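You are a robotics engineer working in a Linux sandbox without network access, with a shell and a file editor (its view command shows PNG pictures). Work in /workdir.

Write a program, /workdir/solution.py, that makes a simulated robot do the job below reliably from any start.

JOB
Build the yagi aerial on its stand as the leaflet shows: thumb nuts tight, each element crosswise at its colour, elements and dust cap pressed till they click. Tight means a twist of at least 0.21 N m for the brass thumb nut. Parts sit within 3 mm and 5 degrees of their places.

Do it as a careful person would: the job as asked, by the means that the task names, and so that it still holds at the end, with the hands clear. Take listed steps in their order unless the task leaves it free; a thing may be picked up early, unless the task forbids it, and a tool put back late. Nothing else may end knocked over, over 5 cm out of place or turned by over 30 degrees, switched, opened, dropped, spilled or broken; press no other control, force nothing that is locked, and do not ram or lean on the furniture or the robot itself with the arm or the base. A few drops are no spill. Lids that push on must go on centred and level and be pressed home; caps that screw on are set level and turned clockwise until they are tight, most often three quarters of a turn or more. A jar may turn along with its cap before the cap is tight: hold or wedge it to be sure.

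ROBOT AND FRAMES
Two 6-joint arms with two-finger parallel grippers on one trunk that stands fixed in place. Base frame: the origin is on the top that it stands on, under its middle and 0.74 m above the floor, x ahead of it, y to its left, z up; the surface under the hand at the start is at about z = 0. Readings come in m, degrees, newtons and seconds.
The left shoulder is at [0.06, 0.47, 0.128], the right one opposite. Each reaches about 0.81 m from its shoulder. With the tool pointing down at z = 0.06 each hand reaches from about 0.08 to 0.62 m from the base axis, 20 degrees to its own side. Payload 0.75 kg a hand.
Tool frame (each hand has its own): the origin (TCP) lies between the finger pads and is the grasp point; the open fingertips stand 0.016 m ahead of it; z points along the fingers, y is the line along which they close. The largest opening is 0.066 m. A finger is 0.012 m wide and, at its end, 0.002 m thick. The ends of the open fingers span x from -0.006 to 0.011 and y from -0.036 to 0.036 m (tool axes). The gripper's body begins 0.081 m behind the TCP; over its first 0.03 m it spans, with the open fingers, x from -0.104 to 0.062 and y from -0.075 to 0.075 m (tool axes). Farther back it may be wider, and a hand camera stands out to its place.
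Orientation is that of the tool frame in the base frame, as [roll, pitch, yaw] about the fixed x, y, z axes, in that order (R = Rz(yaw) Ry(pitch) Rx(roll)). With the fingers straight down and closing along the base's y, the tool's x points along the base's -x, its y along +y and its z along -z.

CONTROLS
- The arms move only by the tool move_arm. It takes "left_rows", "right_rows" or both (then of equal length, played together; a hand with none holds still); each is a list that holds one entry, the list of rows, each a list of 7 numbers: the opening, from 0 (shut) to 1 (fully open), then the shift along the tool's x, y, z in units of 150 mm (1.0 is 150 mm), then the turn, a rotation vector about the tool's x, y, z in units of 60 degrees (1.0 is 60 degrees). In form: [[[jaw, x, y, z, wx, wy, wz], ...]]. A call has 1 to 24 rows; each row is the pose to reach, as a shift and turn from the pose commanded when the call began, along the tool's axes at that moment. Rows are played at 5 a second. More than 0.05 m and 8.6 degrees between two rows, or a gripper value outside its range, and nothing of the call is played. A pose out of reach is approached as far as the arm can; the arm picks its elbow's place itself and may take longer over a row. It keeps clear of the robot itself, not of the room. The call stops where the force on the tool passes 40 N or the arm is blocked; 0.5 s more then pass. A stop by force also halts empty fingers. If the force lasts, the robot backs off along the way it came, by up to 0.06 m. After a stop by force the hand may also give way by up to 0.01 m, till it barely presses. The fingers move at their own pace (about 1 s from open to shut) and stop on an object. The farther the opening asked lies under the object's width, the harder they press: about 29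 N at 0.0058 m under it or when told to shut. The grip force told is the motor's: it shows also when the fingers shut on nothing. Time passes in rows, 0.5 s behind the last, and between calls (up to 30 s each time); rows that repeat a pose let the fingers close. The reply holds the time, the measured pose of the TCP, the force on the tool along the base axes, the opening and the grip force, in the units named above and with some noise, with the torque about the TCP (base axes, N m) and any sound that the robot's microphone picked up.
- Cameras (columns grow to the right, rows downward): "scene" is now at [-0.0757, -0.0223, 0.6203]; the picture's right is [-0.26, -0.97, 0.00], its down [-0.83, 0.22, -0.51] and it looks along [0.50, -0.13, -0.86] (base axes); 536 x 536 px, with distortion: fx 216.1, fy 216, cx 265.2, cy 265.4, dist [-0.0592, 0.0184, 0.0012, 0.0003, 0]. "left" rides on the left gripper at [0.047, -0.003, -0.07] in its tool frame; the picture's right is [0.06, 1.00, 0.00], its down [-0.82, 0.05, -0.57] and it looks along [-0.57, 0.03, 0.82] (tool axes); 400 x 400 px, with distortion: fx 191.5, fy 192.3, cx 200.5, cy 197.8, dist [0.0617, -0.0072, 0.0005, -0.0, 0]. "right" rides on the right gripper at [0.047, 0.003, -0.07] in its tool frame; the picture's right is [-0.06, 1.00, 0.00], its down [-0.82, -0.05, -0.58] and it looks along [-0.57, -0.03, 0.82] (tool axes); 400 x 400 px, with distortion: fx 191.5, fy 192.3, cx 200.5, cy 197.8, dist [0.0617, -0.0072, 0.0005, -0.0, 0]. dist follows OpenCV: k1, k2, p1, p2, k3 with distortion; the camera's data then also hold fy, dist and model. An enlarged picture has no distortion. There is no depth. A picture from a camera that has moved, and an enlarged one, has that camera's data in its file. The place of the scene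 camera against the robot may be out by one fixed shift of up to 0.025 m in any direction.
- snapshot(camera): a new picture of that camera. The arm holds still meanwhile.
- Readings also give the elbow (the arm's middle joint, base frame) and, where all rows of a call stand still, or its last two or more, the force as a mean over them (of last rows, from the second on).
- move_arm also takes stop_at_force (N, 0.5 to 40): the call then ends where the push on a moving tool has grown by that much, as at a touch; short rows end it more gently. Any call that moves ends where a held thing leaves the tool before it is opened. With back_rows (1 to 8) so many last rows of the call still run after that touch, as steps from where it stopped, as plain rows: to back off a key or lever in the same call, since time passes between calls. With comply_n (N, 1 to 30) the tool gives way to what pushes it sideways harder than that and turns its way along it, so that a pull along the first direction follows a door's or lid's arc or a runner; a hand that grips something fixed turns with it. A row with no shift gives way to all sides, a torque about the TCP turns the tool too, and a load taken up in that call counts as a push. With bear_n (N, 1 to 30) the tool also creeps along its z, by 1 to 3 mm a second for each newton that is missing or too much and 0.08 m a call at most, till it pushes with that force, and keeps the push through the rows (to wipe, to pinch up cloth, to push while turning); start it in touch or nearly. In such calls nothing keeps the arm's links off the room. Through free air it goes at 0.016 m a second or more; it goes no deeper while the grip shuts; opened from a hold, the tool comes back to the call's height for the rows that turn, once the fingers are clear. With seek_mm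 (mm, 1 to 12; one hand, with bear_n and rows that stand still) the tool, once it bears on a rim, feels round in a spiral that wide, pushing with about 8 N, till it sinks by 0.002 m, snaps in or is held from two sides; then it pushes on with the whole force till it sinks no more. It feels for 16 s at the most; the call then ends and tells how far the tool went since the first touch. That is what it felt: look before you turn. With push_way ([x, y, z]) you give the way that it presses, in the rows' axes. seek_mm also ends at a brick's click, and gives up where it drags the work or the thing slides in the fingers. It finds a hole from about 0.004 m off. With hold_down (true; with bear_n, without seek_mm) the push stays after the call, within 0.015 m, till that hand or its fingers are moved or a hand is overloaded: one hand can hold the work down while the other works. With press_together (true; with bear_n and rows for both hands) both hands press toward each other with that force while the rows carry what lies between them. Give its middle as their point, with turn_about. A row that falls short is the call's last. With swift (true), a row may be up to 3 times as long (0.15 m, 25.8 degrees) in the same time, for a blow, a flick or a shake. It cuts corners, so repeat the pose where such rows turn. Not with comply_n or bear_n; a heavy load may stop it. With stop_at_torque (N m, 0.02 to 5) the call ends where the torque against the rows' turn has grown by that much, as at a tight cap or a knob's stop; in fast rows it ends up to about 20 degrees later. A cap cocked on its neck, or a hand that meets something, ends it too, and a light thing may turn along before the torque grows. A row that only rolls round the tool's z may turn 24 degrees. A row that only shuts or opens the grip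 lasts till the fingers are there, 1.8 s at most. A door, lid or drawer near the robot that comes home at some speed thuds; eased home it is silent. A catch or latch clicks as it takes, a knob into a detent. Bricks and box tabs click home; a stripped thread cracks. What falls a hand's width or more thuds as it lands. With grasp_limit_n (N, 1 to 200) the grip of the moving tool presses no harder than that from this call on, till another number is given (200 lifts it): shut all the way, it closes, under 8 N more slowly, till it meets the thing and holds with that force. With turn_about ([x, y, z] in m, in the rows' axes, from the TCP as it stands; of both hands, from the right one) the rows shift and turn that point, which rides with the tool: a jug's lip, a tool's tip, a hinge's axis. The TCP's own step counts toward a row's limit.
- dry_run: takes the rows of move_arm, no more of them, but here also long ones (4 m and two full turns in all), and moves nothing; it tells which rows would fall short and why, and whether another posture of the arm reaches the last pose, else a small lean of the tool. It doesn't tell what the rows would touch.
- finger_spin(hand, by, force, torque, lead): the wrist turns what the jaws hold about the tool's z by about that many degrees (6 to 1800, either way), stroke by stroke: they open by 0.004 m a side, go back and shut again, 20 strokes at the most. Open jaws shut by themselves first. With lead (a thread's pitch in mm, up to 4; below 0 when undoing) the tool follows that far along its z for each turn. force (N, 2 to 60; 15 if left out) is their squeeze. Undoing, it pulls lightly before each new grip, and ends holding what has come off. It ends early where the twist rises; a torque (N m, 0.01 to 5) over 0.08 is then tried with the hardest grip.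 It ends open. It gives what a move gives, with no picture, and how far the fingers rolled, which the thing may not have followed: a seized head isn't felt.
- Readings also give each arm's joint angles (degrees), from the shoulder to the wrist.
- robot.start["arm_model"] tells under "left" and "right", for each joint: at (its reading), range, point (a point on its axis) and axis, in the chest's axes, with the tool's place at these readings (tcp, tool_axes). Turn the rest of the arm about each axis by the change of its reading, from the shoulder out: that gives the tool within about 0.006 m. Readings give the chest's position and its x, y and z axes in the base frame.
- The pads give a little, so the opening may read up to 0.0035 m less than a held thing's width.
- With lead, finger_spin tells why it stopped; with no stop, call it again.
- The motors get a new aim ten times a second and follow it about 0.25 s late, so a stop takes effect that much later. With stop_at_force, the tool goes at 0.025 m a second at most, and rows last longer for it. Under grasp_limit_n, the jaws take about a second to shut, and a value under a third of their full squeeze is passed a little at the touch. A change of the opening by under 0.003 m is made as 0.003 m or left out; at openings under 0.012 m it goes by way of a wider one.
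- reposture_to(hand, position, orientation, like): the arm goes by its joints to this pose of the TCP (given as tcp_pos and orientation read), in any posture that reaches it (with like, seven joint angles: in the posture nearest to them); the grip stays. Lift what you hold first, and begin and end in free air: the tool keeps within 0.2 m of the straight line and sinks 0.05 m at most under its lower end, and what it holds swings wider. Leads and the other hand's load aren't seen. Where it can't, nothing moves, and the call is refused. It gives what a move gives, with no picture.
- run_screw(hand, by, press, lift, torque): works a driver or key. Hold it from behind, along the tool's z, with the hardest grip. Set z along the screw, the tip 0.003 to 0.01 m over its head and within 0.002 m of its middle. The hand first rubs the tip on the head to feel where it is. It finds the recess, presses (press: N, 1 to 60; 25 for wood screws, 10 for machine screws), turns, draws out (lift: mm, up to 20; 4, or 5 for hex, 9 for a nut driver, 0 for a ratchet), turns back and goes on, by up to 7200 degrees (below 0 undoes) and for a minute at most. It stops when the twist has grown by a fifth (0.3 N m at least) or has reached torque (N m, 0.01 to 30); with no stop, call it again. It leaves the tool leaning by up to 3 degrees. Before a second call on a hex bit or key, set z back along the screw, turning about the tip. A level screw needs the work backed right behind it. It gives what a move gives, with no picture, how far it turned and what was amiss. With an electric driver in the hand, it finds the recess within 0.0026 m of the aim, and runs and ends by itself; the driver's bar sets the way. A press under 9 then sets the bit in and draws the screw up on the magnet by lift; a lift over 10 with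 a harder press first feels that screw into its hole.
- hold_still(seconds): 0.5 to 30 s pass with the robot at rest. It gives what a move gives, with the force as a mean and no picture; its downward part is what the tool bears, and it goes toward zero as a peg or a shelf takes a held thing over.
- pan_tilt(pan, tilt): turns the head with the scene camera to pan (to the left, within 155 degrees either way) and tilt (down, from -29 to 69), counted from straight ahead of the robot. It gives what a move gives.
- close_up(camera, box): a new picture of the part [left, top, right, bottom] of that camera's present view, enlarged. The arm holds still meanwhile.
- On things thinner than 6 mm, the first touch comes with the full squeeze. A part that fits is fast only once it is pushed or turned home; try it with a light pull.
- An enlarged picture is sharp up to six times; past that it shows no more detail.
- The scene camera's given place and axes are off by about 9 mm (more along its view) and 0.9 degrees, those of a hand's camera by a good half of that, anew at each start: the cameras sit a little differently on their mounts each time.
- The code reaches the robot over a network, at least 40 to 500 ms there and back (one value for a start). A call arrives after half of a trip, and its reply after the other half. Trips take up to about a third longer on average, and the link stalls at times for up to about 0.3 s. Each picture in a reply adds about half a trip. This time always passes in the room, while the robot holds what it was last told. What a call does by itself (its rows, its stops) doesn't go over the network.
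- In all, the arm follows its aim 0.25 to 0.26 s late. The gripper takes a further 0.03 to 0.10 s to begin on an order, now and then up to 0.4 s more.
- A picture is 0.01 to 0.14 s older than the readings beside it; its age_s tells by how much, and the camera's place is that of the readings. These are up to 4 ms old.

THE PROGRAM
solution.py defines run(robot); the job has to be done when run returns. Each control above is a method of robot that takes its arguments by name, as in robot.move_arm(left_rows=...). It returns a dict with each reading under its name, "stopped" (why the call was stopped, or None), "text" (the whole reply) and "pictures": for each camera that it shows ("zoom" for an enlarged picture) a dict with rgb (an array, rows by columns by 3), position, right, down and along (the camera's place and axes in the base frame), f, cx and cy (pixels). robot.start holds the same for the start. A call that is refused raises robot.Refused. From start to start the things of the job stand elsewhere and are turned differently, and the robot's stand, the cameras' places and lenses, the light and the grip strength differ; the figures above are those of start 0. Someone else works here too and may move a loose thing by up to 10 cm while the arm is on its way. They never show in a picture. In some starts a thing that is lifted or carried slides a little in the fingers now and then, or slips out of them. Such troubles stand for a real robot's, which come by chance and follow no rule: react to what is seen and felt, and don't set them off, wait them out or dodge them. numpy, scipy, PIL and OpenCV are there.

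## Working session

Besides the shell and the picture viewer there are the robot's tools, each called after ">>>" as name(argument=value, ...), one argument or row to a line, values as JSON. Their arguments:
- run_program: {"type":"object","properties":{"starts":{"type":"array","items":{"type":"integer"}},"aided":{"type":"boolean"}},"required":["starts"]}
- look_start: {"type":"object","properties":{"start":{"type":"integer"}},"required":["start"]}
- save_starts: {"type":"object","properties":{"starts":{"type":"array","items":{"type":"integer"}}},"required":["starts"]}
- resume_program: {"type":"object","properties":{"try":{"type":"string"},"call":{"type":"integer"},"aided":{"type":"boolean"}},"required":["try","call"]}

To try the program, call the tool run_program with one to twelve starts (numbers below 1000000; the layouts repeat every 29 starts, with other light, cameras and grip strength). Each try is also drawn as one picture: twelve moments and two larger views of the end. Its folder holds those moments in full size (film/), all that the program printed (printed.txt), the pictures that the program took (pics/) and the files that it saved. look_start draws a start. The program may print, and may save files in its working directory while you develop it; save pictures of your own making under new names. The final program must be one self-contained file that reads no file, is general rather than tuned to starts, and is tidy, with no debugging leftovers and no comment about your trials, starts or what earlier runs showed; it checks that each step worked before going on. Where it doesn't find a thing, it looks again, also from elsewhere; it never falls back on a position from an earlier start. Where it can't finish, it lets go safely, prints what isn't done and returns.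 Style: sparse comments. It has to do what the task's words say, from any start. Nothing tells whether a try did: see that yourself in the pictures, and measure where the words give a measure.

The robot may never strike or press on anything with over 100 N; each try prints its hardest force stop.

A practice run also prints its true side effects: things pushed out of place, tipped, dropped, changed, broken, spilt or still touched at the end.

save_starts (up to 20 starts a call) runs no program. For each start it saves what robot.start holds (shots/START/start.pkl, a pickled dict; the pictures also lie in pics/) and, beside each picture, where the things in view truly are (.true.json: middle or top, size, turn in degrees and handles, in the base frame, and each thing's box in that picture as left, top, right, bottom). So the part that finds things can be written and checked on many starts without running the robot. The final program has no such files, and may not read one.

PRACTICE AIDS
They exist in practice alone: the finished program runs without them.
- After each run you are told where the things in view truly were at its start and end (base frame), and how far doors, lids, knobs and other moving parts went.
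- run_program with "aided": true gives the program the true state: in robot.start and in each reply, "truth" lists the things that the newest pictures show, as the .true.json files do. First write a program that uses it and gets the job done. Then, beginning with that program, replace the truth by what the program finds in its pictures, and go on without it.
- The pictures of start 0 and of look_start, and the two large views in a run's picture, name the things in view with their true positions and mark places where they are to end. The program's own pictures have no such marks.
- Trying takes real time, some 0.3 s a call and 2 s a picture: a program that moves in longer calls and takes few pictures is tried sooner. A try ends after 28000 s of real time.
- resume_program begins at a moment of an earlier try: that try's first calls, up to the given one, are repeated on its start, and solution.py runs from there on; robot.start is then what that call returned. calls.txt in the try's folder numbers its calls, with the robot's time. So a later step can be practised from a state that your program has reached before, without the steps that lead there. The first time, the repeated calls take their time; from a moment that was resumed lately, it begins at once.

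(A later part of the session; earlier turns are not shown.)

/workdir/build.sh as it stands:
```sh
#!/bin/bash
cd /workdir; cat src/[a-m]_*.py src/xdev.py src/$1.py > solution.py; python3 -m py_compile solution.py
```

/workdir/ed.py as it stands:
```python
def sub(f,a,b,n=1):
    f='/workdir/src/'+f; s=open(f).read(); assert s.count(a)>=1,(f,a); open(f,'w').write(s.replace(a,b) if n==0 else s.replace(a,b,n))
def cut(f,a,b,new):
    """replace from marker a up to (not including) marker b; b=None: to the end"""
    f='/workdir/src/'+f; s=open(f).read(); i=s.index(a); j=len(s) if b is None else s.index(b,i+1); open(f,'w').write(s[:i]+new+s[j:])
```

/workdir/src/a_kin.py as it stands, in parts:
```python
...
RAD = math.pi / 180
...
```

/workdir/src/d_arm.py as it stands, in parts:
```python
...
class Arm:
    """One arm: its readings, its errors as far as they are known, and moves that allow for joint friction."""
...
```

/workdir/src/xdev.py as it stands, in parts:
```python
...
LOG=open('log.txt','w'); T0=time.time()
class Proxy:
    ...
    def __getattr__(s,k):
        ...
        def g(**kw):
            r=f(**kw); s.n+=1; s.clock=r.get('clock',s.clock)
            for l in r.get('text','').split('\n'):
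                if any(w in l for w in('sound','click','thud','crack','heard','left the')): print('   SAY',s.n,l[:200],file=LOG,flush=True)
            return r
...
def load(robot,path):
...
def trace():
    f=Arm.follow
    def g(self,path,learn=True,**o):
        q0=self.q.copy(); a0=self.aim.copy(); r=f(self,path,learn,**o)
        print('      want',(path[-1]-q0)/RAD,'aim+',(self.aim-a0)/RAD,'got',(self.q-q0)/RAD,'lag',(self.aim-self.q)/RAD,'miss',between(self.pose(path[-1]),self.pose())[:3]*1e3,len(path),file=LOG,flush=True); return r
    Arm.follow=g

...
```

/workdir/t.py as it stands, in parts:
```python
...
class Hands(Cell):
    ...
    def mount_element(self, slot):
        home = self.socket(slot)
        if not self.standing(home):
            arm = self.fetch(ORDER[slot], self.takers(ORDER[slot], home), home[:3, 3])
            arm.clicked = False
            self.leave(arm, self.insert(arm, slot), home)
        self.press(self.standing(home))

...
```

```bash
cd /workdir && grep -vE "hold |  at |width 1|pick " runs/032_start1/log.txt | cut -c1-200
```

```text
[545] STEP 11 press in element 6 (yellow)
[550] fetch yellow [170.66 145.49   7.75] cost 9
[550] restage yellow left width 0.018 open 0.032 from [170.66 145.49   7.75] to [405. 130.   6.]
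[566] fetch yellow [405.  119.5   6. ] cost 0.836
[585]    boom 0.787 [-2.34 -1.07  4.06  0.19  0.    0.19] tip [ 3.67 -2.26 33.89] [-0.58 -0.54 -0.36] [-4.8, -7.9, 1.0]
[587]    boom 0.758 [-2.22 -1.16  4.1   0.16  0.15  0.42] tip [ 1.11  0.91 20.94] [-0.28 -0.   -0.04] [-0.1, 0.7, 3.9]
[593]    settle 1.14
[594]    low [ 0.33  1.48 10.72]
[596]    boom 0.765 [-1.82 -1.33  4.2   0.14  0.13  0.34] tip [-0.3   0.18  4.04] [-1.22 -1.1   1.17] [0.5, 3.3, 4.3]
[597]    bear 9 [0.6, 6.9, 14.9] [0.42, -0.17, -0.47] [-1.72 -2.95  0.39 -0.57 -1.45  0.82]
[598]    bear 15 [-0.4, 10.8, 17.6] [0.51, 0.0, -0.48] [-2.   -2.76  0.32 -1.31 -2.56  1.63]
   SAY 599 heard: snap
[601] CHECKPOINT s11 calls 601 clock 962.6 real 139 cpu 5
[601] STEP 12 press in element 7 (yellow)
[604] fetch yellow [ 204.68 -177.94    7.18] cost 0.718
[616]    boom 0.738 [-1.77 -0.97  3.55  0.23  0.08  0.25] tip [ 0.49 -0.91 28.3 ] [-0.38  3.31  0.06] [1.5, 0.4, 2.9]
[618]    boom 0.746 [-1.46 -1.21  3.74  0.12  0.17  0.46] tip [ 0.3  -0.42 19.31] [-0.41  1.49 -0.53] [0.0, 1.2, 4.0]
[621]    settle 0.426
[622]    low [-0.3  -0.18 10.83]
[624]    boom 0.628 [-1.46 -1.03  3.37  0.23  0.19  0.37] tip [-2.84  0.22  4.93] [-1.94  3.28  0.97] [2.5, 8.5, 6.8]
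[626]    boom 0.722 [-1.71 -1.44  3.58  0.16  0.17  0.43] tip [-2.78 -0.41 13.46] [-1.83  3.6   0.61] [0.6, 0.4, -5.0]
[630]    settle 0.328
[631]    low [ 1.35 -0.67 11.22]
[633]    boom 0.681 [-1.73 -1.46  3.45  0.13  0.15  0.42] tip [ 1.78 -0.69 11.87] [-1.55  1.03  0.92] [0.1, 1.9, 10.7]
[635]    boom 0.7 [-1.34 -1.58  3.67  0.13  0.2   0.5 ] tip [ 3.1  -2.64 16.6 ] [-1.55  0.76  1.08] [-0.5, 0.8, -6.3]
[637]    settle 0.27
[638]    low [ 1.09 -0.39 11.18]
[640]    boom 0.649 [-1.35 -1.46  3.43  0.19  0.19  0.44] tip [ 5.39 -0.78 11.99] [ -1.6  -12.93   0.59] [1.5, 4.0, 9.7]
[642]    boom 0.676 [-1.42 -1.59  3.54  0.1   0.07  0.5 ] tip [ 5.81 -2.92 19.76] [ -1.68 -12.52   0.16] [0.2, -0.3, -5.9]
[643]    settle 0.587
[644]    low [-1.6   1.34  9.71]
[646]    boom 0.782 [-1.57 -1.27  3.76  0.18  0.14  0.4 ] tip [-0.53  0.51  9.72] [-1.22 -1.04  0.97] [4.4, 9.2, 8.6]
[648]    boom 0.773 [-1.74 -1.56  3.94  0.12  0.15  0.39] tip [ 0.4   0.29 16.03] [-1.23 -0.5   1.1 ] [0.8, 1.5, -6.2]
[650]    settle 0.613
[651]    low [-0.85  1.21  9.62]
[653]    boom 0.799 [-1.62 -1.47  4.    0.18  0.1   0.3 ] tip [-0.57  0.36  5.72] [-0.95 -3.73  0.73] [2.8, 7.7, 6.5]
[654]    bear 9 [0.0, -0.7, 14.6] [0.18, 0.24, 0.1] [-1.02 -2.05  0.66 -0.94 -1.55  1.16]
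   SAY 655 heard: snap
[655]    bear 15 [5.0, 15.9, 16.1] [0.26, 0.33, 0.07] [-0.8  -2.54 -0.11 -1.49 -2.41  1.64]
[658] CHECKPOINT s12 calls 658 clock 1043.5 real 221 cpu 8
[658] STEP 13 press in element 8 (yellow)
[660] fetch yellow [ 370.99 -385.76    7.07] cost 0.491
[675]    boom 0.776 [-1.38 -1.    3.22  0.23  0.02  0.19] tip [ 3.09  0.13 29.7 ] [-0.34  0.09  0.09] [1.8, 0.2, 3.8]
[677]    boom 0.759 [-1.25 -1.25  3.3   0.13  0.15  0.42] tip [ 1.6   0.24 20.52] [-0.48  0.21  0.14] [0.6, 2.1, 3.6]
[678]    settle 0.521
[679]    low [-0.87  0.88  9.43]
[681]    boom 0.75 [-1.04 -1.    3.44  0.14  0.16  0.4 ] tip [-0.31  0.2   6.86] [-1.38 -1.    0.67] [2.7, 9.0, 6.8]
[682]    bear 9 [-4.4, 1.4, 13.9] [0.23, 0.03, -0.35] [-1.48 -3.77  2.03 -0.62 -1.53  0.88]
[683]    bear 15 [1.9, 10.2, 20.5] [0.41, 0.2, -0.35] [-1.46 -3.56  1.46 -1.14 -2.78  1.76]
[688] press yellow right 0.637 [-0.43 -1.16  6.42  0.37 -0.17  1.55]
[694]    bear 10 [4.9, 9.8, 20.7] [-0.34, 0.15, 0.01] [-0.08 -1.29  1.34 -0.15  0.02 -0.14]
   SAY 695 heard: snap
[695]    bear 17 [2.2, 5.4, 25.0] [-0.2, -0.04, 0.0] [-0.48 -1.29  0.24 -0.15  0.02 -0.13]
[697] CHECKPOINT s13 calls 697 clock 1105.2 real 277 cpu 9
[697] STEP 14 press in element 9 (yellow)
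[701] fetch yellow [474.07 425.04   8.59] cost 9
[701] restage yellow left width 0.018 open 0.032 from [474.07 425.04   8.59] to [210.   -48.66   6.  ]
[718] fetch yellow [204.75 -39.57   6.  ] cost 0.956
[734]    boom 0.768 [-0.94 -0.96  2.54  0.21  0.02  0.16] tip [-0.41 -0.33 33.03] [-1.06 -0.93  0.07] [1.3, -0.4, 4.1]
[736]    boom 0.753 [-0.83 -1.22  3.07  0.07  0.13  0.44] tip [-0.71  0.02 19.73] [-0.32  0.21 -0.06] [-5.4, -7.3, 1.6]
[737]    settle 0.52
[738]    low [-0.19 -0.34 10.09]
[740]    boom 0.714 [-0.67 -1.3   2.91  0.13  0.14  0.35] tip [-0.46  0.19  4.95] [-1.62 -0.83  1.09] [3.4, 5.6, 5.1]
   SAY 741 heard: snap
[741]    bear 9 [-0.9, 5.5, 12.3] [0.29, 0.38, 0.08] [-0.86 -1.91 -0.04 -1.19 -1.56  1.08]
[744] CHECKPOINT s14 calls 744 clock 1198.6 real 341 cpu 15
[744] STEP 15 press in element 10 (blue)
[744] fetch blue [ 398.01 -199.81    7.1 ] cost 0.77
[764]    boom 0.757 [-0.52 -1.11  2.22  0.18  0.12  0.1 ] tip [ 4.99  2.2  43.78] [-2.47 -2.31  0.83] [2.4, -0.3, 3.5]
[766]    boom 0.757 [-0.4  -1.23  2.48  0.07  0.09  0.18] tip [ 8.92  0.08 35.55] [-2.24 -3.49  0.97] [-1.1, 0.4, 2.6]
[772]    settle 7.533
[773]    low [ 7.24  0.05 13.49]
[775]    boom 0.742 [-0.03 -1.66  2.62  0.03  0.18  0.46] tip [11.41 -0.82 12.27] [-3.87 -3.46  2.95] [3.9, 3.0, 9.1]
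[777]    boom 0.755 [-0.3  -1.04  2.62 -0.02  0.02  0.13] tip [18.47 -3.42 36.53] [-6.41 -6.36  4.16] [0.7, 1.2, -6.2]
[783]    settle 5.861
[784]    low [ 3.71  0.95 11.62]
[786]    boom 0.761 [-0.19 -1.63  2.51  0.08  0.18  0.45] tip [ 7.67  0.09 12.12] [-3.27 -2.41  2.29] [0.2, -1.5, 10.8]
[788]    boom 0.717 [-0.18 -1.32  2.55 -0.    0.08  0.14] tip [12.44 -1.86 25.33] [-4.35 -4.26  3.56] [-0.3, 0.3, -7.1]
[794]    settle 4.268
[795]    low [ 2.28  0.33 11.81]
[797]    boom 0.77 [-0.15 -1.46  2.54  0.11  0.19  0.38] tip [ 4.39 -0.37 12.1 ] [-3.4  -2.08  2.67] [-2.4, -2.5, 10.9]
[799]    boom 0.757 [-0.23 -1.1   2.38  0.11  0.19  0.42] tip [ 6.47 -2.8  20.62] [-4.99 -2.88  3.29] [2.0, 1.7, -5.5]
[805]    settle 1.06
[806]    low [-0.55  0.13 10.28]
[808]    boom 0.803 [-0.02 -1.21  2.43  0.16  0.16  0.33] tip [-0.94 -0.12  3.27] [-2.48 -2.26  2.42] [3.5, 6.3, 3.7]
   SAY 809 heard: snap
[809]    bear 9 [-4.7, -7.9, 13.6] [0.22, 0.46, 0.01] [-0.29 -1.73  0.18 -1.14 -2.56  1.95]
[812] CHECKPOINT s15 calls 812 clock 1296.5 real 412 cpu 16
[812] STEP 16 press in element 11 (blue)
[814] fetch blue [ 398.26 -293.42    4.84] cost 9
[814] restage blue right width 0.018 open 0.032 from [ 398.26 -293.42    4.84] to [210.   -88.66   6.  ]
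[828]    width 0.0 18.0
[830] TROUBLE the fingers missed the blue part
[832] fetch blue [ 394.93 -298.92    6.31] cost 9
[832] restage blue right width 0.018 open 0.032 from [ 394.93 -298.92    6.31] to [210.   -88.66   6.  ]
[854] fetch blue [204.75 -79.57   6.  ] cost 0.863
[873]    boom 0.785 [ 0.03 -1.17  1.37  0.06 -0.    0.16] tip [10.43  7.28 39.42] [-0.05 -3.24  3.47] [-0.1, -1.5, 3.0]
[875]    boom 0.754 [-0.15 -1.35  2.03 -0.04  0.04  0.21] tip [13.    6.83 31.17] [-0.07 -4.56  3.14] [0.7, 0.3, 2.8]
[881]    settle 13.255
[882]    low [12.61  5.95 19.72]
[884]    boom 0.709 [ 0.15 -1.45  1.64 -0.03  0.06  0.22] tip [18.58 10.77 20.65] [-2.56 -5.07  6.07] [0.1, 1.2, 6.6]
[886]    boom 0.702 [ 0.36 -1.37  1.74 -0.21  0.05  0.16] tip [19.33 11.32 23.11] [-3.91  0.89  7.25] [-1.1, -9.2, 0.3]
[892]    settle 13.681
[893]    low [ 6.08  1.13 18.54]
[895]    boom 0.624 [ 0.23 -1.57  1.3  -0.14  0.15  0.49] tip [ 6.02  8.73 13.04] [-3.44 -1.58  5.69] [0.9, 0.1, 3.1]
[897]    boom 0.734 [ 0.19 -1.38  1.2  -0.11  0.07  0.15] tip [13.4   9.45 31.22] [-5.21 -3.22  7.61] [-1.0, 0.3, -6.0]
[903]    settle 9.38
[904]    low [ 2.97  2.61 12.53]
[906]    boom 0.667 [ 0.19 -1.58  1.37 -0.03  0.27  0.59] tip [ 4.41  2.65 12.16] [-3.99 -1.77  4.15] [0.7, 1.6, 10.3]
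[908]    boom 0.638 [ 0.13 -1.5   0.92 -0.09  0.14  0.18] tip [ 9.13  4.95 23.97] [-5.05 -3.62  6.07] [0.2, -0.4, -6.5]
[914]    settle 3.741
[915]    low [ 0.82  0.71 11.04]
[917]    boom 0.698 [ 0.19 -1.7   1.37 -0.01  0.26  0.53] tip [ 2.11  0.6  10.31] [-3.53 -0.47  2.64] [2.3, 0.6, 11.6]
[919]    boom 0.705 [ 0.13 -1.56  1.25 -0.12  0.24  0.49] tip [ 4.12  0.82 20.56] [-4.44 -0.22  3.63] [-0.5, -1.0, -7.1]
[925]    settle 1.31
[926]    low [-0.64 -0.27  9.67]
[928]    boom 0.637 [ 0.5  -1.86  1.31 -0.16  0.29  0.51] tip [-0.89  0.1   2.54] [-1.86  0.16  0.81] [2.7, 8.2, 3.9]
   SAY 929 heard: snap
[929]    bear 9 [-1.9, 3.4, 18.0] [0.27, 0.31, -0.15] [-0.86 -1.14 -0.26 -0.97 -1.76  1.03]
[932] CHECKPOINT s16 calls 932 clock 1473.7 real 542 cpu 20
[932] STEP 17 press in element 12 (blue)
[934] fetch blue [ 193.48 -437.41    5.42] cost 9
[934] restage blue right width 0.033 open 0.047 from [ 193.48 -437.41    5.42] to [ 180. -130.    6.]
[949]    width 0.0 32.6
[951] TROUBLE the fingers missed the blue part
[954] fetch blue [ 192.5  -437.64    0.37] cost 9
[954] restage blue right width 0.008 open 0.022 from [ 192.5  -437.64    0.37] to [ 210.   -128.66    6.  ]
[963]    width 0.0 8.0
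[965] TROUBLE the fingers missed the blue part
[967] fetch blue [ 194.25 -437.94    3.61] cost 9
[967] restage blue right width 0.033 open 0.047 from [ 194.25 -437.94    3.61] to [180. -90.   6.]
[983] TROUBLE the fingers missed the blue part
[985] fetch blue [ 194.88 -429.35    0.29] cost 9
[985] restage blue right width 0.008 open 0.022 from [ 194.88 -429.35    0.29] to [ 210.   -128.66    6.  ]
[997]    width 6.8 8.0
[1005] fetch blue [ 204.75 -119.57    6.  ] cost 0.939
[1025]    boom 0.755 [ 0.33 -1.15  1.58  0.17  0.12  0.36] tip [-3.24 -0.91 26.29] [ 0.59  2.15 -2.49] [0.1, -0.9, 2.4]
[1027]    boom 0.763 [ 0.52 -1.73  1.87  0.11  0.1   0.4 ] tip [-3.71 -0.48 14.89] [ 1.13  1.78 -2.31] [-0.2, 0.2, 3.1]
[1033]    settle 3.903
[1034]    low [-1.38  0.82  7.88]
[1036]    boom 0.798 [ 0.89 -1.53  1.95  0.05  0.13  0.32] tip [-0.08  0.29  4.41] [ 0.24 -3.3  -1.29] [4.9, 8.5, 9.7]
[1037]    bear 9 [-0.9, 2.8, 15.0] [0.37, 0.11, -0.05] [-0.89 -2.45  0.6  -1.38 -0.7   0.46]
[1038]    bear 15 [9.8, 19.3, 22.9] [0.42, 0.21, -0.01] [-1.16 -3.24 -0.37 -2.15 -1.82  1.44]
[1043] press blue right 0.715 [ 1.11 -0.77  4.19 -0.39 -0.99 -0.74]
   SAY 1051 heard: snap
[1051]    bear 10 [2.0, 4.8, 23.0] [-0.19, 0.01, -0.03] [-2.6  -1.05  0.92 -0.03  0.8  -0.1 ]
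[1053] CHECKPOINT s17 calls 1053 clock 1662.2 real 667 cpu 27
[1053] STEP 18 press in element 13 (blue)
[1057] fetch blue [389.11 616.79   6.73] cost 9
[1057] restage blue left width 0.018 open 0.032 from [389.11 616.79   6.73] to [180. -90.   6.]
[1075] fetch blue [180.  -79.5   6. ] cost 0.938
[1094]    boom 0.742 [ 0.96 -1.19  1.13  0.15  0.04  0.09] tip [-5.07  2.42 30.2 ] [ 0.35  2.11 -2.58] [-4.5, -4.0, -0.5]
[1096]    boom 0.728 [ 1.02 -1.56  1.53  0.09  0.04  0.03] tip [-5.6   1.23 18.2 ] [ 0.49  1.73 -2.33] [-1.0, 0.9, 3.5]
[1102]    settle 6.721
[1103]    low [-1.88  0.61  9.13]
[1105]    boom 0.747 [ 1.18 -1.26  1.13 -0.01 -0.    0.04] tip [-1.21  0.38 10.13] [ 0.72 -4.92 -2.49] [1.5, 4.9, 15.5]
[1107]    boom 0.742 [ 0.84 -1.41  1.43  0.03  0.05  0.08] tip [-1.71 -3.67 27.24] [ 0.67 -8.11 -4.88] [-0.4, 1.3, -5.7]
[1113]    settle 1.71
[1114]    low [ 0.01  1.4  10.89]
[1116]    boom 0.796 [ 1.1  -1.2   1.38 -0.01 -0.    0.04] tip [-0.9   0.51 10.11] [ 0.53 -1.26 -0.36] [3.5, 4.2, 10.9]
[1118]    boom 0.76 [ 0.86 -1.44  1.67  0.12  0.04  0.08] tip [ 0.82 -0.27 19.87] [ 0.36 -1.27 -0.45] [0.0, 1.4, -6.0]
[1121]    settle 0.429
[1122]    low [ 0.   -0.74 10.91]
[1124]    boom 0.748 [ 1.15 -1.12  1.28 -0.   -0.03  0.05] tip [-1.2   0.37  6.23] [-0.4  -2.02  0.3 ] [2.6, 6.5, 6.7]
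   SAY 1125 heard: snap
[1125]    bear 9 [-1.2, 2.3, 11.6] [0.04, 0.28, 0.01] [-0.73 -2.4   0.62 -0.97 -1.3   1.51]
[1128] CHECKPOINT s18 calls 1128 clock 1788.9 real 774 cpu 32
[1128] STEP 19 press on the dust cap
[1128] fetch cap [475.5  601.08   6.47] cost 0.221
[1143]    site 0.584 [ 1.01  0.12  2.21  0.06 -0.11  0.21]
[1147]    set [-0.02  0.51  3.96  0.52 -0.06  0.01] [-0.6, -0.4, 4.2]
[1148]    bear 9 [2.0, -4.6, 19.4] [0.15, 0.13, -0.04] [ 0.29  0.34 -0.42  0.39 -0.18 -0.14]
   SAY 1149 heard: snap
[1149]    bear 15 [0.9, -5.0, 20.7] [0.07, 0.07, -0.03] [-0.35 -0.13 -1.17  0.34 -0.4  -0.25]
[1152] CHECKPOINT s19 calls 1152 clock 1830.1 real 813 cpu 33
[1152] STEP 20 take the hands clear
[1153] CHECKPOINT s20 calls 1153 clock 1834.4 real 815 cpu 33
[1153] DONE
```

View /workdir/runs/032_start1/film.png

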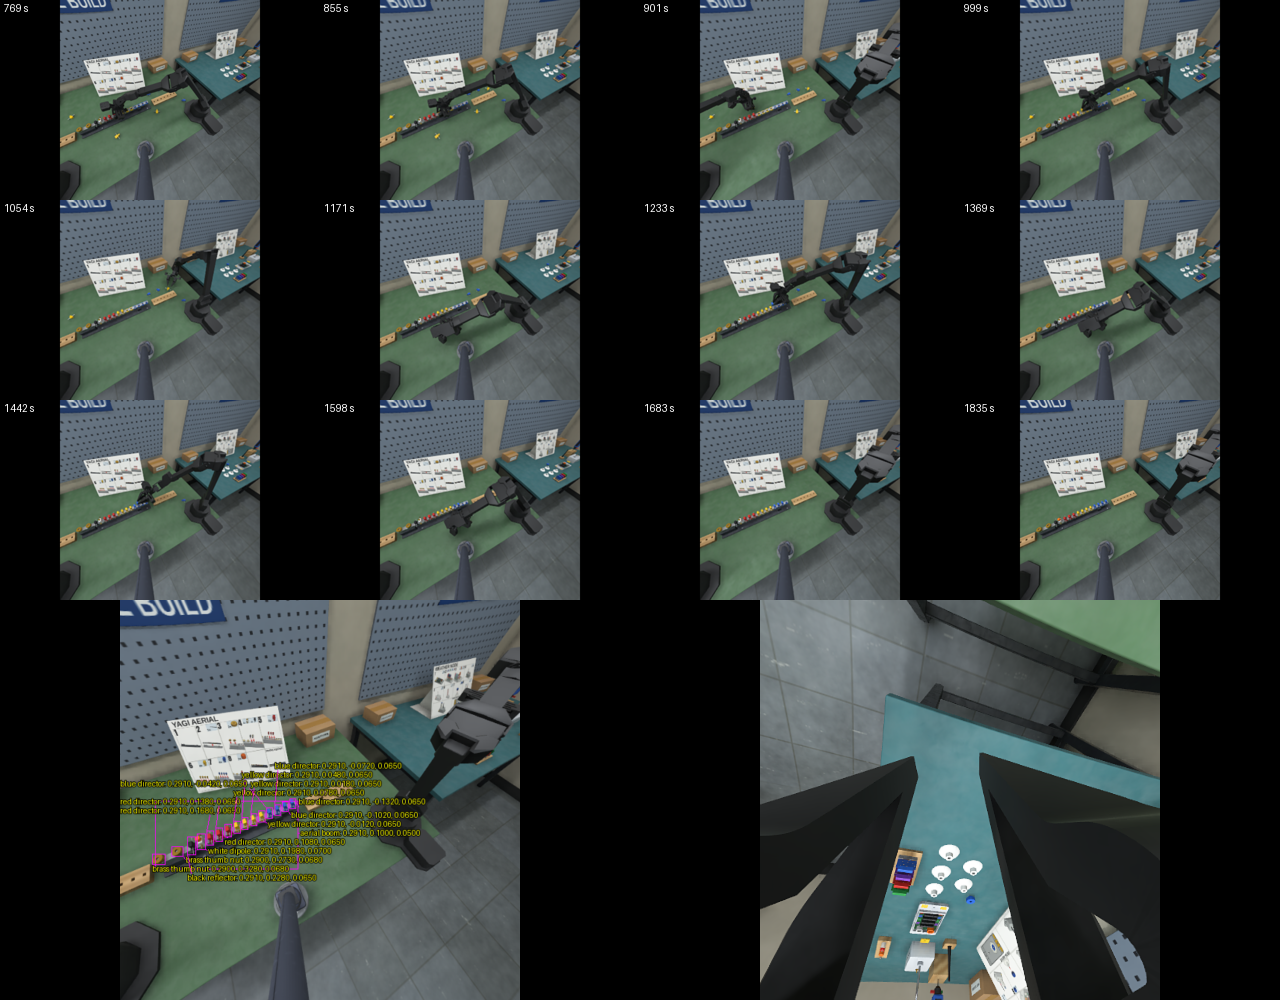

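```bash
cd /workdir && sed -n '/STEP 15/,/STEP 18/p' runs/032_start1/log.txt | grep -vE "boom |low |bear" | cut -c1-200; ls runs/032_start1 | head -30; sed -n 826,832p runs/032_start1/calls.txt
```

```text
[744] STEP 15 press in element 10 (blue)
[744] fetch blue [ 398.01 -199.81    7.1 ] cost 0.77
[758]    at [ 2.98  5.65  5.42  2.36 -2.24  1.02] None
[759]    width 16.6 18.0
[761]    hold blue 0.87 [ 0.37  3.74 -0.08 -1.16 -1.05 -2.03]
[764]    hold blue 0.783 [ 0.05  0.04 -0.18  0.07  0.44 -0.18]
[766]    hold blue 0.749 [ 0.17  0.03 -0.23 -0.03 -0.04  0.11]
[772]    settle 7.533
[775]    hold blue 0.771 [-0.19  0.01  0.1  -0.14 -0.34  0.02]
[777]    hold blue 0.771 [ 0.05 -0.    0.03  0.18  0.37 -0.15]
[783]    settle 5.861
[786]    hold blue 0.768 [-0.25 -0.01  0.33  0.05 -0.12 -0.01]
[788]    hold blue 0.763 [ 0.22  0.02 -0.4  -0.29  0.    0.3 ]
[794]    settle 4.268
[797]    hold blue 0.786 [-0.48  0.09  0.38  0.04 -1.1  -0.08]
[799]    hold blue 0.787 [ 0.33  0.07 -0.54  0.08  0.07 -0.11]
[805]    settle 1.06
[808]    hold blue 0.738 [-0.62 -0.01 -0.16 -0.06 -3.53  0.25]
   SAY 809 heard: snap
[812] CHECKPOINT s15 calls 812 clock 1296.5 real 412 cpu 16
[812] STEP 16 press in element 11 (blue)
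[814] fetch blue [ 398.26 -293.42    4.84] cost 9
[814] restage blue right width 0.018 open 0.032 from [ 398.26 -293.42    4.84] to [210.   -88.66   6.  ]
[827]    at [14.94 -6.64  8.98 -1.4  -4.25 -2.08] None
[828]    width 0.0 18.0
[830] TROUBLE the fingers missed the blue part
[832] fetch blue [ 394.93 -298.92    6.31] cost 9
[832] restage blue right width 0.018 open 0.032 from [ 394.93 -298.92    6.31] to [210.   -88.66   6.  ]
[845]    at [ 0.43 -2.53 -2.53 -0.83 -0.1  -1.02] None
[846]    width 16.9 18.0
[848]    hold blue 0.849 [ 0.5  -3.   -0.23  0.37 -1.99  1.73]
[850]    hold blue 0.817 [-0.15 -0.    0.34 -0.08  0.17  0.13]
[854] fetch blue [204.75 -79.57   6.  ] cost 0.863
[868]    at [ 2.09  0.76  1.33  0.97 -2.11 -1.94] None
[869]    width 16.9 18.0
[871]    hold blue 0.682 [ 0.4  -1.8   0.49  0.46 -1.09  2.4 ]
[873]    hold blue 0.792 [ 0.04  0.07 -0.02  0.02  0.61 -0.69]
[875]    hold blue 0.786 [-0.02 -0.01 -0.01  0.04 -0.13  0.09]
[881]    settle 13.255
[884]    hold blue 0.758 [2.21 0.03 0.85 0.   1.14 0.38]
[886]    hold blue 0.712 [ 2.79  0.11 -2.63  0.15  9.06  0.68]
[892]    settle 13.681
[895]    hold blue 0.69 [ 1.31 -0.02 -1.44 -0.06  2.24 -0.01]
[897]    hold blue 0.711 [-0.06  0.05  0.14  0.01  1.5   0.05]
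[903]    settle 9.38
[906]    hold blue 0.723 [-0.02 -0.15  0.02  0.08  0.4  -0.33]
[908]    hold blue 0.685 [-0.12  0.06  0.25  0.   -0.01  0.09]
[914]    settle 3.741
[917]    hold blue 0.724 [-0.06 -0.09  0.08  0.12  0.36  0.05]
[919]    hold blue 0.725 [ 0.06 -0.01 -0.05 -0.14  1.01 -0.03]
[925]    settle 1.31
[928]    hold blue 0.713 [-1.42  0.01  1.16  0.31 -1.47  0.07]
   SAY 929 heard: snap
[932] CHECKPOINT s16 calls 932 clock 1473.7 real 542 cpu 20
[932] STEP 17 press in element 12 (blue)
[934] fetch blue [ 193.48 -437.41    5.42] cost 9
[934] restage blue right width 0.033 open 0.047 from [ 193.48 -437.41    5.42] to [ 180. -130.    6.]
[948]    at [17.66 -1.06  7.23 -3.15 -4.11 -1.32] None
[949]    width 0.0 32.6
[951] TROUBLE the fingers missed the blue part
[954] fetch blue [ 192.5  -437.64    0.37] cost 9
[954] restage blue right width 0.008 open 0.022 from [ 192.5  -437.64    0.37] to [ 210.   -128.66    6.  ]
[962]    at [ 0.23  1.83  8.53  0.03 -0.01 -0.22] None
[963]    width 0.0 8.0
[965] TROUBLE the fingers missed the blue part
[967] fetch blue [ 194.25 -437.94    3.61] cost 9
[967] restage blue right width 0.033 open 0.047 from [ 194.25 -437.94    3.61] to [180. -90.   6.]
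[980]    at [ 4.01 -0.07  4.53 -0.   -1.58  0.07] None
[981]    width 19.8 32.6
[983] TROUBLE the fingers missed the blue part
[985] fetch blue [ 194.88 -429.35    0.29] cost 9
[985] restage blue right width 0.008 open 0.022 from [ 194.88 -429.35    0.29] to [ 210.   -128.66    6.  ]
[996]    at [-0.39 -0.04  0.3   0.01  0.11 -0.02] None
[997]    width 6.8 8.0
[999]    hold blue 0.67 [ 0.29  0.31 -0.31  0.25 -1.47 -0.55]
[1001]    hold blue 0.703 [-0.02  0.1  -0.19  0.01 -0.45 -0.16]
[1005] fetch blue [ 204.75 -119.57    6.  ] cost 0.939
[1019]    at [-0.65  0.34  0.81  0.15 -0.06 -0.05] None
[1020]    width 16.9 18.0
[1022]    hold blue 0.706 [-0.11  0.41 -0.11  0.09 -1.09  0.6 ]
[1025]    hold blue 0.78 [ 0.24  0.02 -0.28  0.03  0.   -0.3 ]
[1027]    hold blue 0.786 [-0.05  0.03  0.08 -0.08 -0.18  0.11]
[1033]    settle 3.903
[1036]    hold blue 0.698 [-2.03 -0.32  1.69  0.39 -5.43 -1.1 ]
[1043] press blue right 0.715 [ 1.11 -0.77  4.19 -0.39 -0.99 -0.74]
   SAY 1051 heard: snap
[1053] CHECKPOINT s17 calls 1053 clock 1662.2 real 667 cpu 27
[1053] STEP 18 press in element 13 (blue)
calls.txt
ck_s11.pkl
ck_s12.pkl
ck_s13.pkl
ck_s14.pkl
ck_s15.pkl
ck_s16.pkl
ck_s17.pkl
ck_s18.pkl
ck_s19.pkl
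ck_s20.pkl
film
film.png
log.txt
pics
printed.txt
solution.py
826 1318.3 s move_arm
827 1319.5 s move_arm
828 1320.9 s move_arm
829 1322.3 s move_arm
830 1324.1 s move_arm
831 1325.5 s move_arm
832 1325.9 s close_up
```

```bash
cd /workdir && cat > src/x6.py <<'EOF'
def run(robot):
    trace()
    c=load(Proxy(robot),'/workdir/runs/032_start1/ck_s14.pkl')
    f=Arm.note
    def g(self,reply):
        print('      TEXT',reply['text'][:260].replace('\n',' | '),file=LOG,flush=True)
        if c.robot.n>760: raise SystemExit
        return f(self,reply)
    Arm.note=g
    print(c.arms[1].lead/RAD,c.arms[1].aim/RAD,c.arms[1].q/RAD,c.arms[1].order,file=LOG)
    c.mount_element(9)
EOF
./build.sh x6
```

```text
(no output)
```

>>> resume_program(
  try="032_start1",
  call=744,
  aided=true,
)

```text
start 1: the program ran to its end; ended at 1228 s after 18 calls; force stops 1, the hardest at 40 N; side effects: yagi director9 is still touched; picture: runs/033_start1/film.png
truly, at the start (base frame, m): aerial boom middle [0.378, 0.154, 0.01], turned -93.0 degrees; brass thumb nut middle [0.59, 0.279, 0.008], turned -62.0 degrees; brass thumb nut middle [0.498, 0.361, 0.008], turned -172.0 degrees; black reflector middle [0.158, 0.598, 0.006], turned -76.0 degrees; white dipole middle [0.162, 0.323, 0.008], turned -70.0 degrees; red director middle [0.208, 0.415, 0.006], turned 176.0 degrees; red director middle [0.234, 0.693, 0.006], turned 52.0 degrees; red director middle [0.32, -0.168, 0.009], turned 89.0 degrees; yellow director middle [0.47, 0.429, 0.006], turned 30.0 degrees; yellow director middle [0.166, 0.137, 0.006], turned -71.0 degrees; yellow director middle [0.366, -0.38, 0.006], turned 125.0 degrees; yellow director middle [0.208, -0.182, 0.006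], turned -28.0 degrees; blue director middle [0.371, 0.616, 0.006], turned -164.0 degrees; blue director middle [0.395, -0.193, 0.006], turned 93.0 degrees; blue director middle [0.195, -0.432, 0.006], turned 70.0 degrees; blue director middle [0.401, -0.291, 0.006], turned 29.0 degrees
truly, at the end (base frame, m): aerial boom middle [0.291, 0.1, 0.05], turned -90.0 degrees; brass thumb nut middle [0.29, 0.273, 0.068], turned 114.0 degrees; brass thumb nut middle [0.29, 0.328, 0.068], turned -146.0 degrees; black reflector middle [0.291, 0.228, 0.065], turned -90.0 degrees; white dipole middle [0.291, 0.198, 0.07], turned -89.0 degrees; red director middle [0.291, 0.168, 0.065], turned -89.0 degrees; red director middle [0.291, 0.108, 0.065], turned -89.0 degrees; red director middle [0.291, 0.138, 0.065], turned 90.0 degrees; yellow director middle [0.291, -0.012, 0.065], turned -90.0 degrees; yellow director middle [0.291, 0.078, 0.065], turned -89.0 degrees; yellow director middle [0.291, 0.018, 0.065], turned -90.0 degrees; yellow director middle [0.291, 0.048, 0.065], turned -89.0 degrees; blue director middle [0.371, 0.616, 0.006], turned -164.0 degrees; blue director middle [0.288, -0.037, 0.11], turned -92.0 degrees; blue director middle [0.195, -0.432, 0.006], turned 70.0 degrees; blue director middle [0.401, -0.291, 0.006], turned 29.0 degrees
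```

```bash
cd /workdir && cat $(ls -d runs/* | tail -1)/log.txt | cut -c1-300
```

```text
[[ 0.03 -2.42 -1.01 -0.35  0.15  0.51]
 [ 0.2  -0.02 -0.58  0.    0.    0.  ]] [ 50.21   7.8  112.59  59.84  32.33 -85.64] [ 49.92   9.28 115.43  68.6   30.75 -95.69] [[ 0.03 -1.    0.02  0.29]
 [-0.66 -0.    0.75 -0.04]
 [-0.75 -0.04 -0.66  0.13]
 [ 0.    0.    0.    1.  ]]
[744] fetch blue [ 398.01 -199.81    7.1 ] cost 0.77
      TEXT clock: 1204.2 | left_tcp_pos: [0.1371, 0.7116, 0.3016] | left_orientation: [180.0, 0.5, -107.8] | left_wrist_force: [0.7, 1.7, -0.3] | left_torque: [0.01, 0.04, 0.01] | left_gripper_width: 0.0299 | left_finger_force: 0.1 | left_joint angles: [-72.3, -18.7, 0.0, 95.3, 0.0, 1
      TEXT clock: 1205.2 | left_tcp_pos: [0.1371, 0.7116, 0.3016] | left_orientation: [180.0, 0.5, -107.8] | left_wrist_force: [1.2, 1.0, 0.6] | left_mean force: [0.3, 1.44, 0.49] | left_torque: [0.05, 0.0, 0.0] | left_gripper_width: 0.0299 | left_finger_force: 0.0 | left_joint angles: 
      want [-33.56   6.72   2.54 -11.19  19.3  159.03] aim+ [-33.83   8.18   4.81  -2.77  17.87 149.49] got [-34.32   8.26   3.22  -6.48  18.86 152.87] lag [ 0.78 -1.56 -1.25 -5.06  0.6   6.67] miss [ 3.65  1.45 -6.36] 2
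[747] pick blue right score 0.791 shift [-0.82  0.    0.19 -2.82  0.48  0.23] low 1.526
      TEXT clock: 1207.1 | left_tcp_pos: [0.137, 0.7116, 0.3017] | left_orientation: [180.0, 0.5, -107.8] | left_wrist_force: [1.0, 2.2, 0.3] | left_torque: [0.03, -0.01, -0.01] | left_gripper_width: 0.0299 | left_finger_force: 0.1 | left_joint angles: [-72.3, -18.8, 0.0, 95.3, 0.0, 1
      want [ 2.72  0.21 -1.81 -5.74 -1.16  8.3 ] aim+ [ 2.42  1.42 -1.64 -0.88 -1.51  2.02] got [ 2.16  1.43 -1.16 -0.52 -1.39  1.39] lag [ 0.91 -1.6  -1.84 -5.75  0.51  7.59] miss [ 2.88  3.78 -3.46] 2
[749] pick blue right score 0.768 shift [-0.09 -0.12 -0.09 -1.95 -0.2   0.03] low 1.339
      TEXT clock: 1209.0 | left_tcp_pos: [0.137, 0.7115, 0.3017] | left_orientation: [180.0, 0.5, -107.8] | left_wrist_force: [-0.6, 1.8, 0.1] | left_torque: [0.03, 0.03, -0.01] | left_gripper_width: 0.0299 | left_finger_force: 0.1 | left_joint angles: [-72.3, -18.8, 0.0, 95.3, 0.0, 1
      want [ 1.5   0.19 -0.84 -4.15 -1.11  6.27] aim+ [ 1.3   1.08 -0.44  1.2  -1.29 -0.7 ] got [ 1.32  0.96 -0.65  0.62 -0.97  0.13] lag [ 0.75 -1.51 -1.68 -5.47  0.22  7.01] miss [2.99 6.5  1.07] 2
      TEXT clock: 1210.1 | left_tcp_pos: [0.137, 0.7115, 0.3017] | left_orientation: [180.0, 0.6, -107.8] | left_wrist_force: [0.3, 0.7, 0.8] | left_torque: [-0.02, -0.02, 0.0] | left_gripper_width: 0.0299 | left_finger_force: 0.0 | left_joint angles: [-72.3, -18.8, 0.0, 95.3, 0.0, 10
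      want [ 0.18 -0.77 -0.19 -4.77 -0.14  6.14] aim+ [ 0.07 -1.87 -0.1  -0.18 -0.04  0.18] got [ 0.03 -0.02 -0.06 -0.03 -0.4   0.15] lag [ 0.8  -3.36 -1.72 -5.63  0.58  7.04] miss [4.5  6.31 0.99] 1
      TEXT clock: 1211.3 | left_tcp_pos: [0.137, 0.7115, 0.3018] | left_orientation: [180.0, 0.6, -107.8] | left_wrist_force: [0.7, 0.1, 0.3] | left_torque: [-0.01, -0.01, 0.0] | left_gripper_width: 0.0299 | left_finger_force: 0.1 | left_joint angles: [-72.3, -18.8, 0.0, 95.3, 0.0, 10
      want [ 0.15 -0.76 -0.13 -4.74  0.26  5.99] aim+ [ 0.06 -0.36 -0.06 -0.18  0.08  0.18] got [ 0.05 -0.66 -0.02 -0.05 -0.03 -0.06] lag [ 0.81 -3.06 -1.76 -5.75  0.68  7.28] miss [5.5  6.92 5.68] 1
      TEXT clock: 1212.5 | left_tcp_pos: [0.137, 0.7115, 0.3018] | left_orientation: [180.0, 0.6, -107.8] | left_wrist_force: [0.1, 1.8, 0.0] | left_torque: [0.0, -0.02, -0.02] | left_gripper_width: 0.0299 | left_finger_force: 0.1 | left_joint angles: [-72.3, -18.8, 0.0, 95.3, 0.0, 10
      want [ 0.1  -0.09 -0.11 -4.69  0.29  6.05] aim+ [ 0.04 -0.06 -0.06 -0.18  0.09  0.18] got [ 0.   -0.01 -0.   -0.01  0.01  0.02] lag [ 0.85 -3.1  -1.82 -5.92  0.76  7.43] miss [5.5  6.92 5.78] 1
      TEXT clock: 1213.7 | left_tcp_pos: [0.137, 0.7114, 0.3018] | left_orientation: [180.0, 0.6, -107.8] | left_wrist_force: [1.3, 1.2, 0.2] | left_torque: [0.04, -0.02, 0.0] | left_gripper_width: 0.0299 | left_finger_force: 0.0 | left_joint angles: [-72.3, -18.8, 0.0, 95.3, 0.0, 103
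      want [ 0.1  -0.08 -0.11 -4.67  0.28  6.03] aim+ [ 0.04 -0.05 -0.05 -0.18  0.09  0.18] got [ 0.08 -0.07  0.05  0.01 -0.04  0.07] lag [ 0.81 -3.07 -1.92 -6.11  0.89  7.55] miss [5.1  7.32 6.08] 1
      TEXT clock: 1214.9 | left_tcp_pos: [0.137, 0.7114, 0.3019] | left_orientation: [180.0, 0.6, -107.8] | left_wrist_force: [-0.1, 1.3, 0.8] | left_torque: [0.0, -0.04, -0.01] | left_gripper_width: 0.0299 | left_finger_force: 0.0 | left_joint angles: [-72.3, -18.8, 0.0, 95.3, 0.0, 1
      want [ 0.02 -0.01 -0.16 -4.68  0.32  5.96] aim+ [ 0.    0.   -0.08 -0.18  0.1   0.18] got [ 0.02 -0.07  0.07  0.08 -0.1  -0.05] lag [ 0.79 -3.   -2.07 -6.37  1.08  7.77] miss [5.1  7.32 6.28] 1
      TEXT clock: 1216.9 | left_tcp_pos: [0.137, 0.7114, 0.3019] | left_orientation: [180.0, 0.6, -107.8] | left_wrist_force: [-0.2, 1.9, 0.7] | left_torque: [0.03, 0.0, 0.01] | left_gripper_width: 0.0299 | left_finger_force: 0.1 | left_joint angles: [-72.3, -18.8, 0.0, 95.3, 0.0, 103
      want [ 0.87  1.28 -0.45 -3.65 -0.61  5.29] aim+ [ 0.87  3.11 -0.33  0.94 -0.91 -0.54] got [ 0.9   1.45 -0.43  0.37 -0.39 -0.13] lag [ 0.77 -1.34 -1.97 -5.81  0.56  7.36] miss [3.03 7.16 4.93] 5
      TEXT clock: 1218.1 | left_tcp_pos: [0.137, 0.7114, 0.3019] | left_orientation: [180.0, 0.6, -107.8] | left_wrist_force: [-0.6, 1.1, -0.4] | left_torque: [0.03, 0.03, -0.02] | left_gripper_width: 0.0299 | left_finger_force: 0.0 | left_joint angles: [-72.3, -18.8, 0.0, 95.3, 0.0, 
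      want [-0.03 -0.17 -0.01 -4.02 -0.23  5.42] aim+ [ 0.   -1.88  0.   -0.18 -0.07  0.18] got [ 0.08 -0.02 -0.34 -0.69  0.01  0.89] lag [ 0.69 -3.2  -1.63 -5.3   0.48  6.66] miss [3.96 7.25 5.55] 1
      TEXT clock: 1219.3 | left_tcp_pos: [0.137, 0.7114, 0.3018] | left_orientation: [180.0, 0.6, -107.8] | left_wrist_force: [-0.6, 1.4, 0.1] | left_torque: [-0.03, 0.01, -0.01] | left_gripper_width: 0.0299 | left_finger_force: 0.1 | left_joint angles: [-72.3, -18.8, 0.0, 95.3, 0.0, 
      want [-0.1  -0.15  0.33 -3.33 -0.24  4.53] aim+ [-0.28 -0.09  0.71 -0.18 -0.07  0.18] got [-0.06 -0.18  0.48  0.23 -0.3  -0.33] lag [ 0.48 -3.11 -1.4  -5.71  0.71  7.17] miss [2.85 5.96 4.74] 1
[758]    at [ 2.85  5.96  4.74  2.27 -2.26  1.06] None
      TEXT clock: 1220.5 | left_tcp_pos: [0.137, 0.7113, 0.3018] | left_orientation: [180.0, 0.6, -107.8] | left_wrist_force: [0.3, 1.5, 1.2] | left_mean force: [0.13, 1.08, 0.12] | left_torque: [0.01, -0.01, 0.0] | left_gripper_width: 0.0299 | left_finger_force: 0.0 | left_joint angles
[759]    width 16.6 18.0
      TEXT clock: 1222.1 | left_tcp_pos: [0.137, 0.7113, 0.3018] | left_orientation: [180.0, 0.6, -107.8] | left_wrist_force: [0.1, 1.1, -0.1] | left_torque: [0.0, 0.0, -0.01] | left_gripper_width: 0.0299 | left_finger_force: 0.0 | left_joint angles: [-72.3, -18.8, 0.0, 95.3, 0.0, 103
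      want [ 0.   -4.08 -1.09 -4.13  2.58  6.08] aim+ [ 0.   -4.12 -1.48 -0.7   2.69  1.32] got [-0.27 -4.42 -0.28 -0.78  2.11  1.46] lag [ 0.79 -2.78 -2.66 -5.68  1.14  7.11] miss [1.78 2.26 3.74] 3
[761]    hold blue 0.867 [-0.32  2.82 -0.91 -0.94 -1.54 -2.09]
      TEXT clock: 1228.3 | left_tcp_pos: [0.137, 0.7112, 0.3019] | left_orientation: [180.0, 0.6, -107.8] | left_wrist_force: [0.8, 0.5, 1.2] | left_torque: [0.01, 0.03, -0.06] | left_gripper_width: 0.0299 | left_finger_force: 0.1 | left_joint angles: [-72.3, -18.9, 0.0, 95.3, 0.0, 10
```

```bash
cd /workdir && python3 - <<'EOF'
from ed import *
sub('xdev.py',"if any(w in l for w in('sound','click','thud','crack','heard','left the')): print('   SAY',s.n,l[:200],file=LOG,flush=True)",
"if l and not l.startswith(('clock','left_','right_','chest','head pan')) and k not in('close_up','snapshot') or 'heard' in l: print('   SAY',s.n,l[:300],file=LOG,flush=True)")
EOF
cat > src/x6.py <<'EOF'
def run(robot):
    trace()
    c=load(Proxy(robot),'/workdir/runs/032_start1/ck_s13.pkl')
    c.mount_element(8)
EOF
./build.sh x6; cat > t2.py <<'EOF'
import pickle,numpy as np
np.set_printoptions(precision=2,suppress=True,linewidth=170)
for k in range(11,21):
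    d=pickle.load(open(f'runs/032_start1/ck_s{k}.pkl','rb'))
    a=d['arms'][1]; print(k,d['n'],(a['aim']-a['q'])*57.3,a['synced'],a['reply']['stopped'],[l for l in a['reply']['text'].split('\n') if not l.startswith(('clock','left_','right_','chest','head pan'))])
EOF
python3 t2.py
```

```text
11 601 [-0.48 -1.18  0.29  0.02  0.53 -0.04] False None ["right joints allow a turn about the tool's z of: [240.0, -100.0]", 'stops so far: 1, the hardest at 40 N']
12 658 [-0.26 -2.27 -0.21  0.14  0.31 -0.28] True None ["right joints allow a turn about the tool's z of: [230.0, -110.0]", 'stops so far: 1, the hardest at 40 N']
13 697 [ 0.08 -0.83 -0.34  0.03 -0.14 -0.04] True None ["right joints allow a turn about the tool's z of: [200.0, -150.0]", 'stops so far: 1, the hardest at 40 N']
14 744 [ 0.29 -1.48 -2.84 -8.77  1.58 10.06] True None ["right joints allow a turn about the tool's z of: [270.0, -80.0]", 'stops so far: 1, the hardest at 40 N']
15 812 [ 0.37 -1.22 -3.06 -7.43  2.77  8.4 ] True None ["right joints allow a turn about the tool's z of: [250.0, -90.0]", 'stops so far: 1, the hardest at 40 N']
16 932 [ 0.45 -2.97 -1.74 -5.49 -1.87  7.52] True None ["right joints allow a turn about the tool's z of: [310.0, -40.0]", 'stops so far: 1, the hardest at 40 N']
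17 1053 [-0.03 -1.74  2.03  0.09 -2.04 -0.31] True None ["right joints allow a turn about the tool's z of: [290.0, -50.0]", 'stops so far: 2, the hardest at 40 N']
18 1128 [-0.58 -0.22  1.74  1.86 -1.15 -2.55] True None ["right joints allow a turn about the tool's z of: [250.0, -100.0]", 'stops so far: 2, the hardest at 40 N']
19 1152 [ 0.67 -1.62  1.34 -1.06 -2.04  0.53] True None ["right joints allow a turn about the tool's z of: [170.0, -170.0]", 'stops so far: 2, the hardest at 40 N']
20 1153 [ 0.67 -1.62  1.34 -1.06 -2.04  0.53] True None ["right joints allow a turn about the tool's z of: [170.0, -170.0]", 'stops so far: 2, the hardest at 40 N']
```

>>> resume_program(
  try="032_start1",
  call=697,
  aided=true,
)

```text
start 1: the program ran to its end; ended at 1206 s after 51 calls; force stops 1, the hardest at 40 N; side effects: none; picture: runs/034_start1/film.png
truly, at the start (base frame, m): aerial boom middle [0.378, 0.154, 0.01], turned -93.0 degrees; brass thumb nut middle [0.59, 0.279, 0.008], turned -62.0 degrees; brass thumb nut middle [0.498, 0.361, 0.008], turned -172.0 degrees; black reflector middle [0.158, 0.598, 0.006], turned -76.0 degrees; white dipole middle [0.162, 0.323, 0.008], turned -70.0 degrees; red director middle [0.208, 0.415, 0.006], turned 176.0 degrees; red director middle [0.234, 0.693, 0.006], turned 52.0 degrees; red director middle [0.32, -0.168, 0.009], turned 89.0 degrees; yellow director middle [0.47, 0.429, 0.006], turned 30.0 degrees; yellow director middle [0.166, 0.137, 0.006], turned -71.0 degrees; yellow director middle [0.366, -0.38, 0.006], turned 125.0 degrees; yellow director middle [0.208, -0.182, 0.006], turned -28.0 degrees; blue director middle [0.371, 0.616, 0.006], turned -164.0 degrees; blue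 director middle [0.395, -0.193, 0.006], turned 93.0 degrees; blue director middle [0.195, -0.432, 0.006], turned 70.0 degrees; blue director middle [0.401, -0.291, 0.006], turned 29.0 degrees
truly, at the end (base frame, m): aerial boom middle [0.291, 0.1, 0.05], turned -90.0 degrees; brass thumb nut middle [0.29, 0.273, 0.068], turned 114.0 degrees; brass thumb nut middle [0.29, 0.328, 0.068], turned -146.0 degrees; black reflector middle [0.291, 0.228, 0.065], turned -90.0 degrees; white dipole middle [0.291, 0.198, 0.07], turned -89.0 degrees; red director middle [0.291, 0.168, 0.065], turned -89.0 degrees; red director middle [0.291, 0.108, 0.065], turned -89.0 degrees; red director middle [0.291, 0.138, 0.065], turned 90.0 degrees; yellow director middle [0.291, -0.012, 0.065], turned -89.0 degrees; yellow director middle [0.291, 0.078, 0.065], turned -89.0 degrees; yellow director middle [0.291, 0.018, 0.065], turned -90.0 degrees; yellow director middle [0.291, 0.048, 0.065], turned -89.0 degrees; blue director middle [0.371, 0.616, 0.006], turned -164.0 degrees; blue director middle [0.395, -0.193, 0.006], turned 93.0 degrees; blue director middle [0.195, -0.432, 0.006], turned 70.0 degrees; blue director middle [0.401, -0.291, 0.006], turned 29.0 degrees
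```

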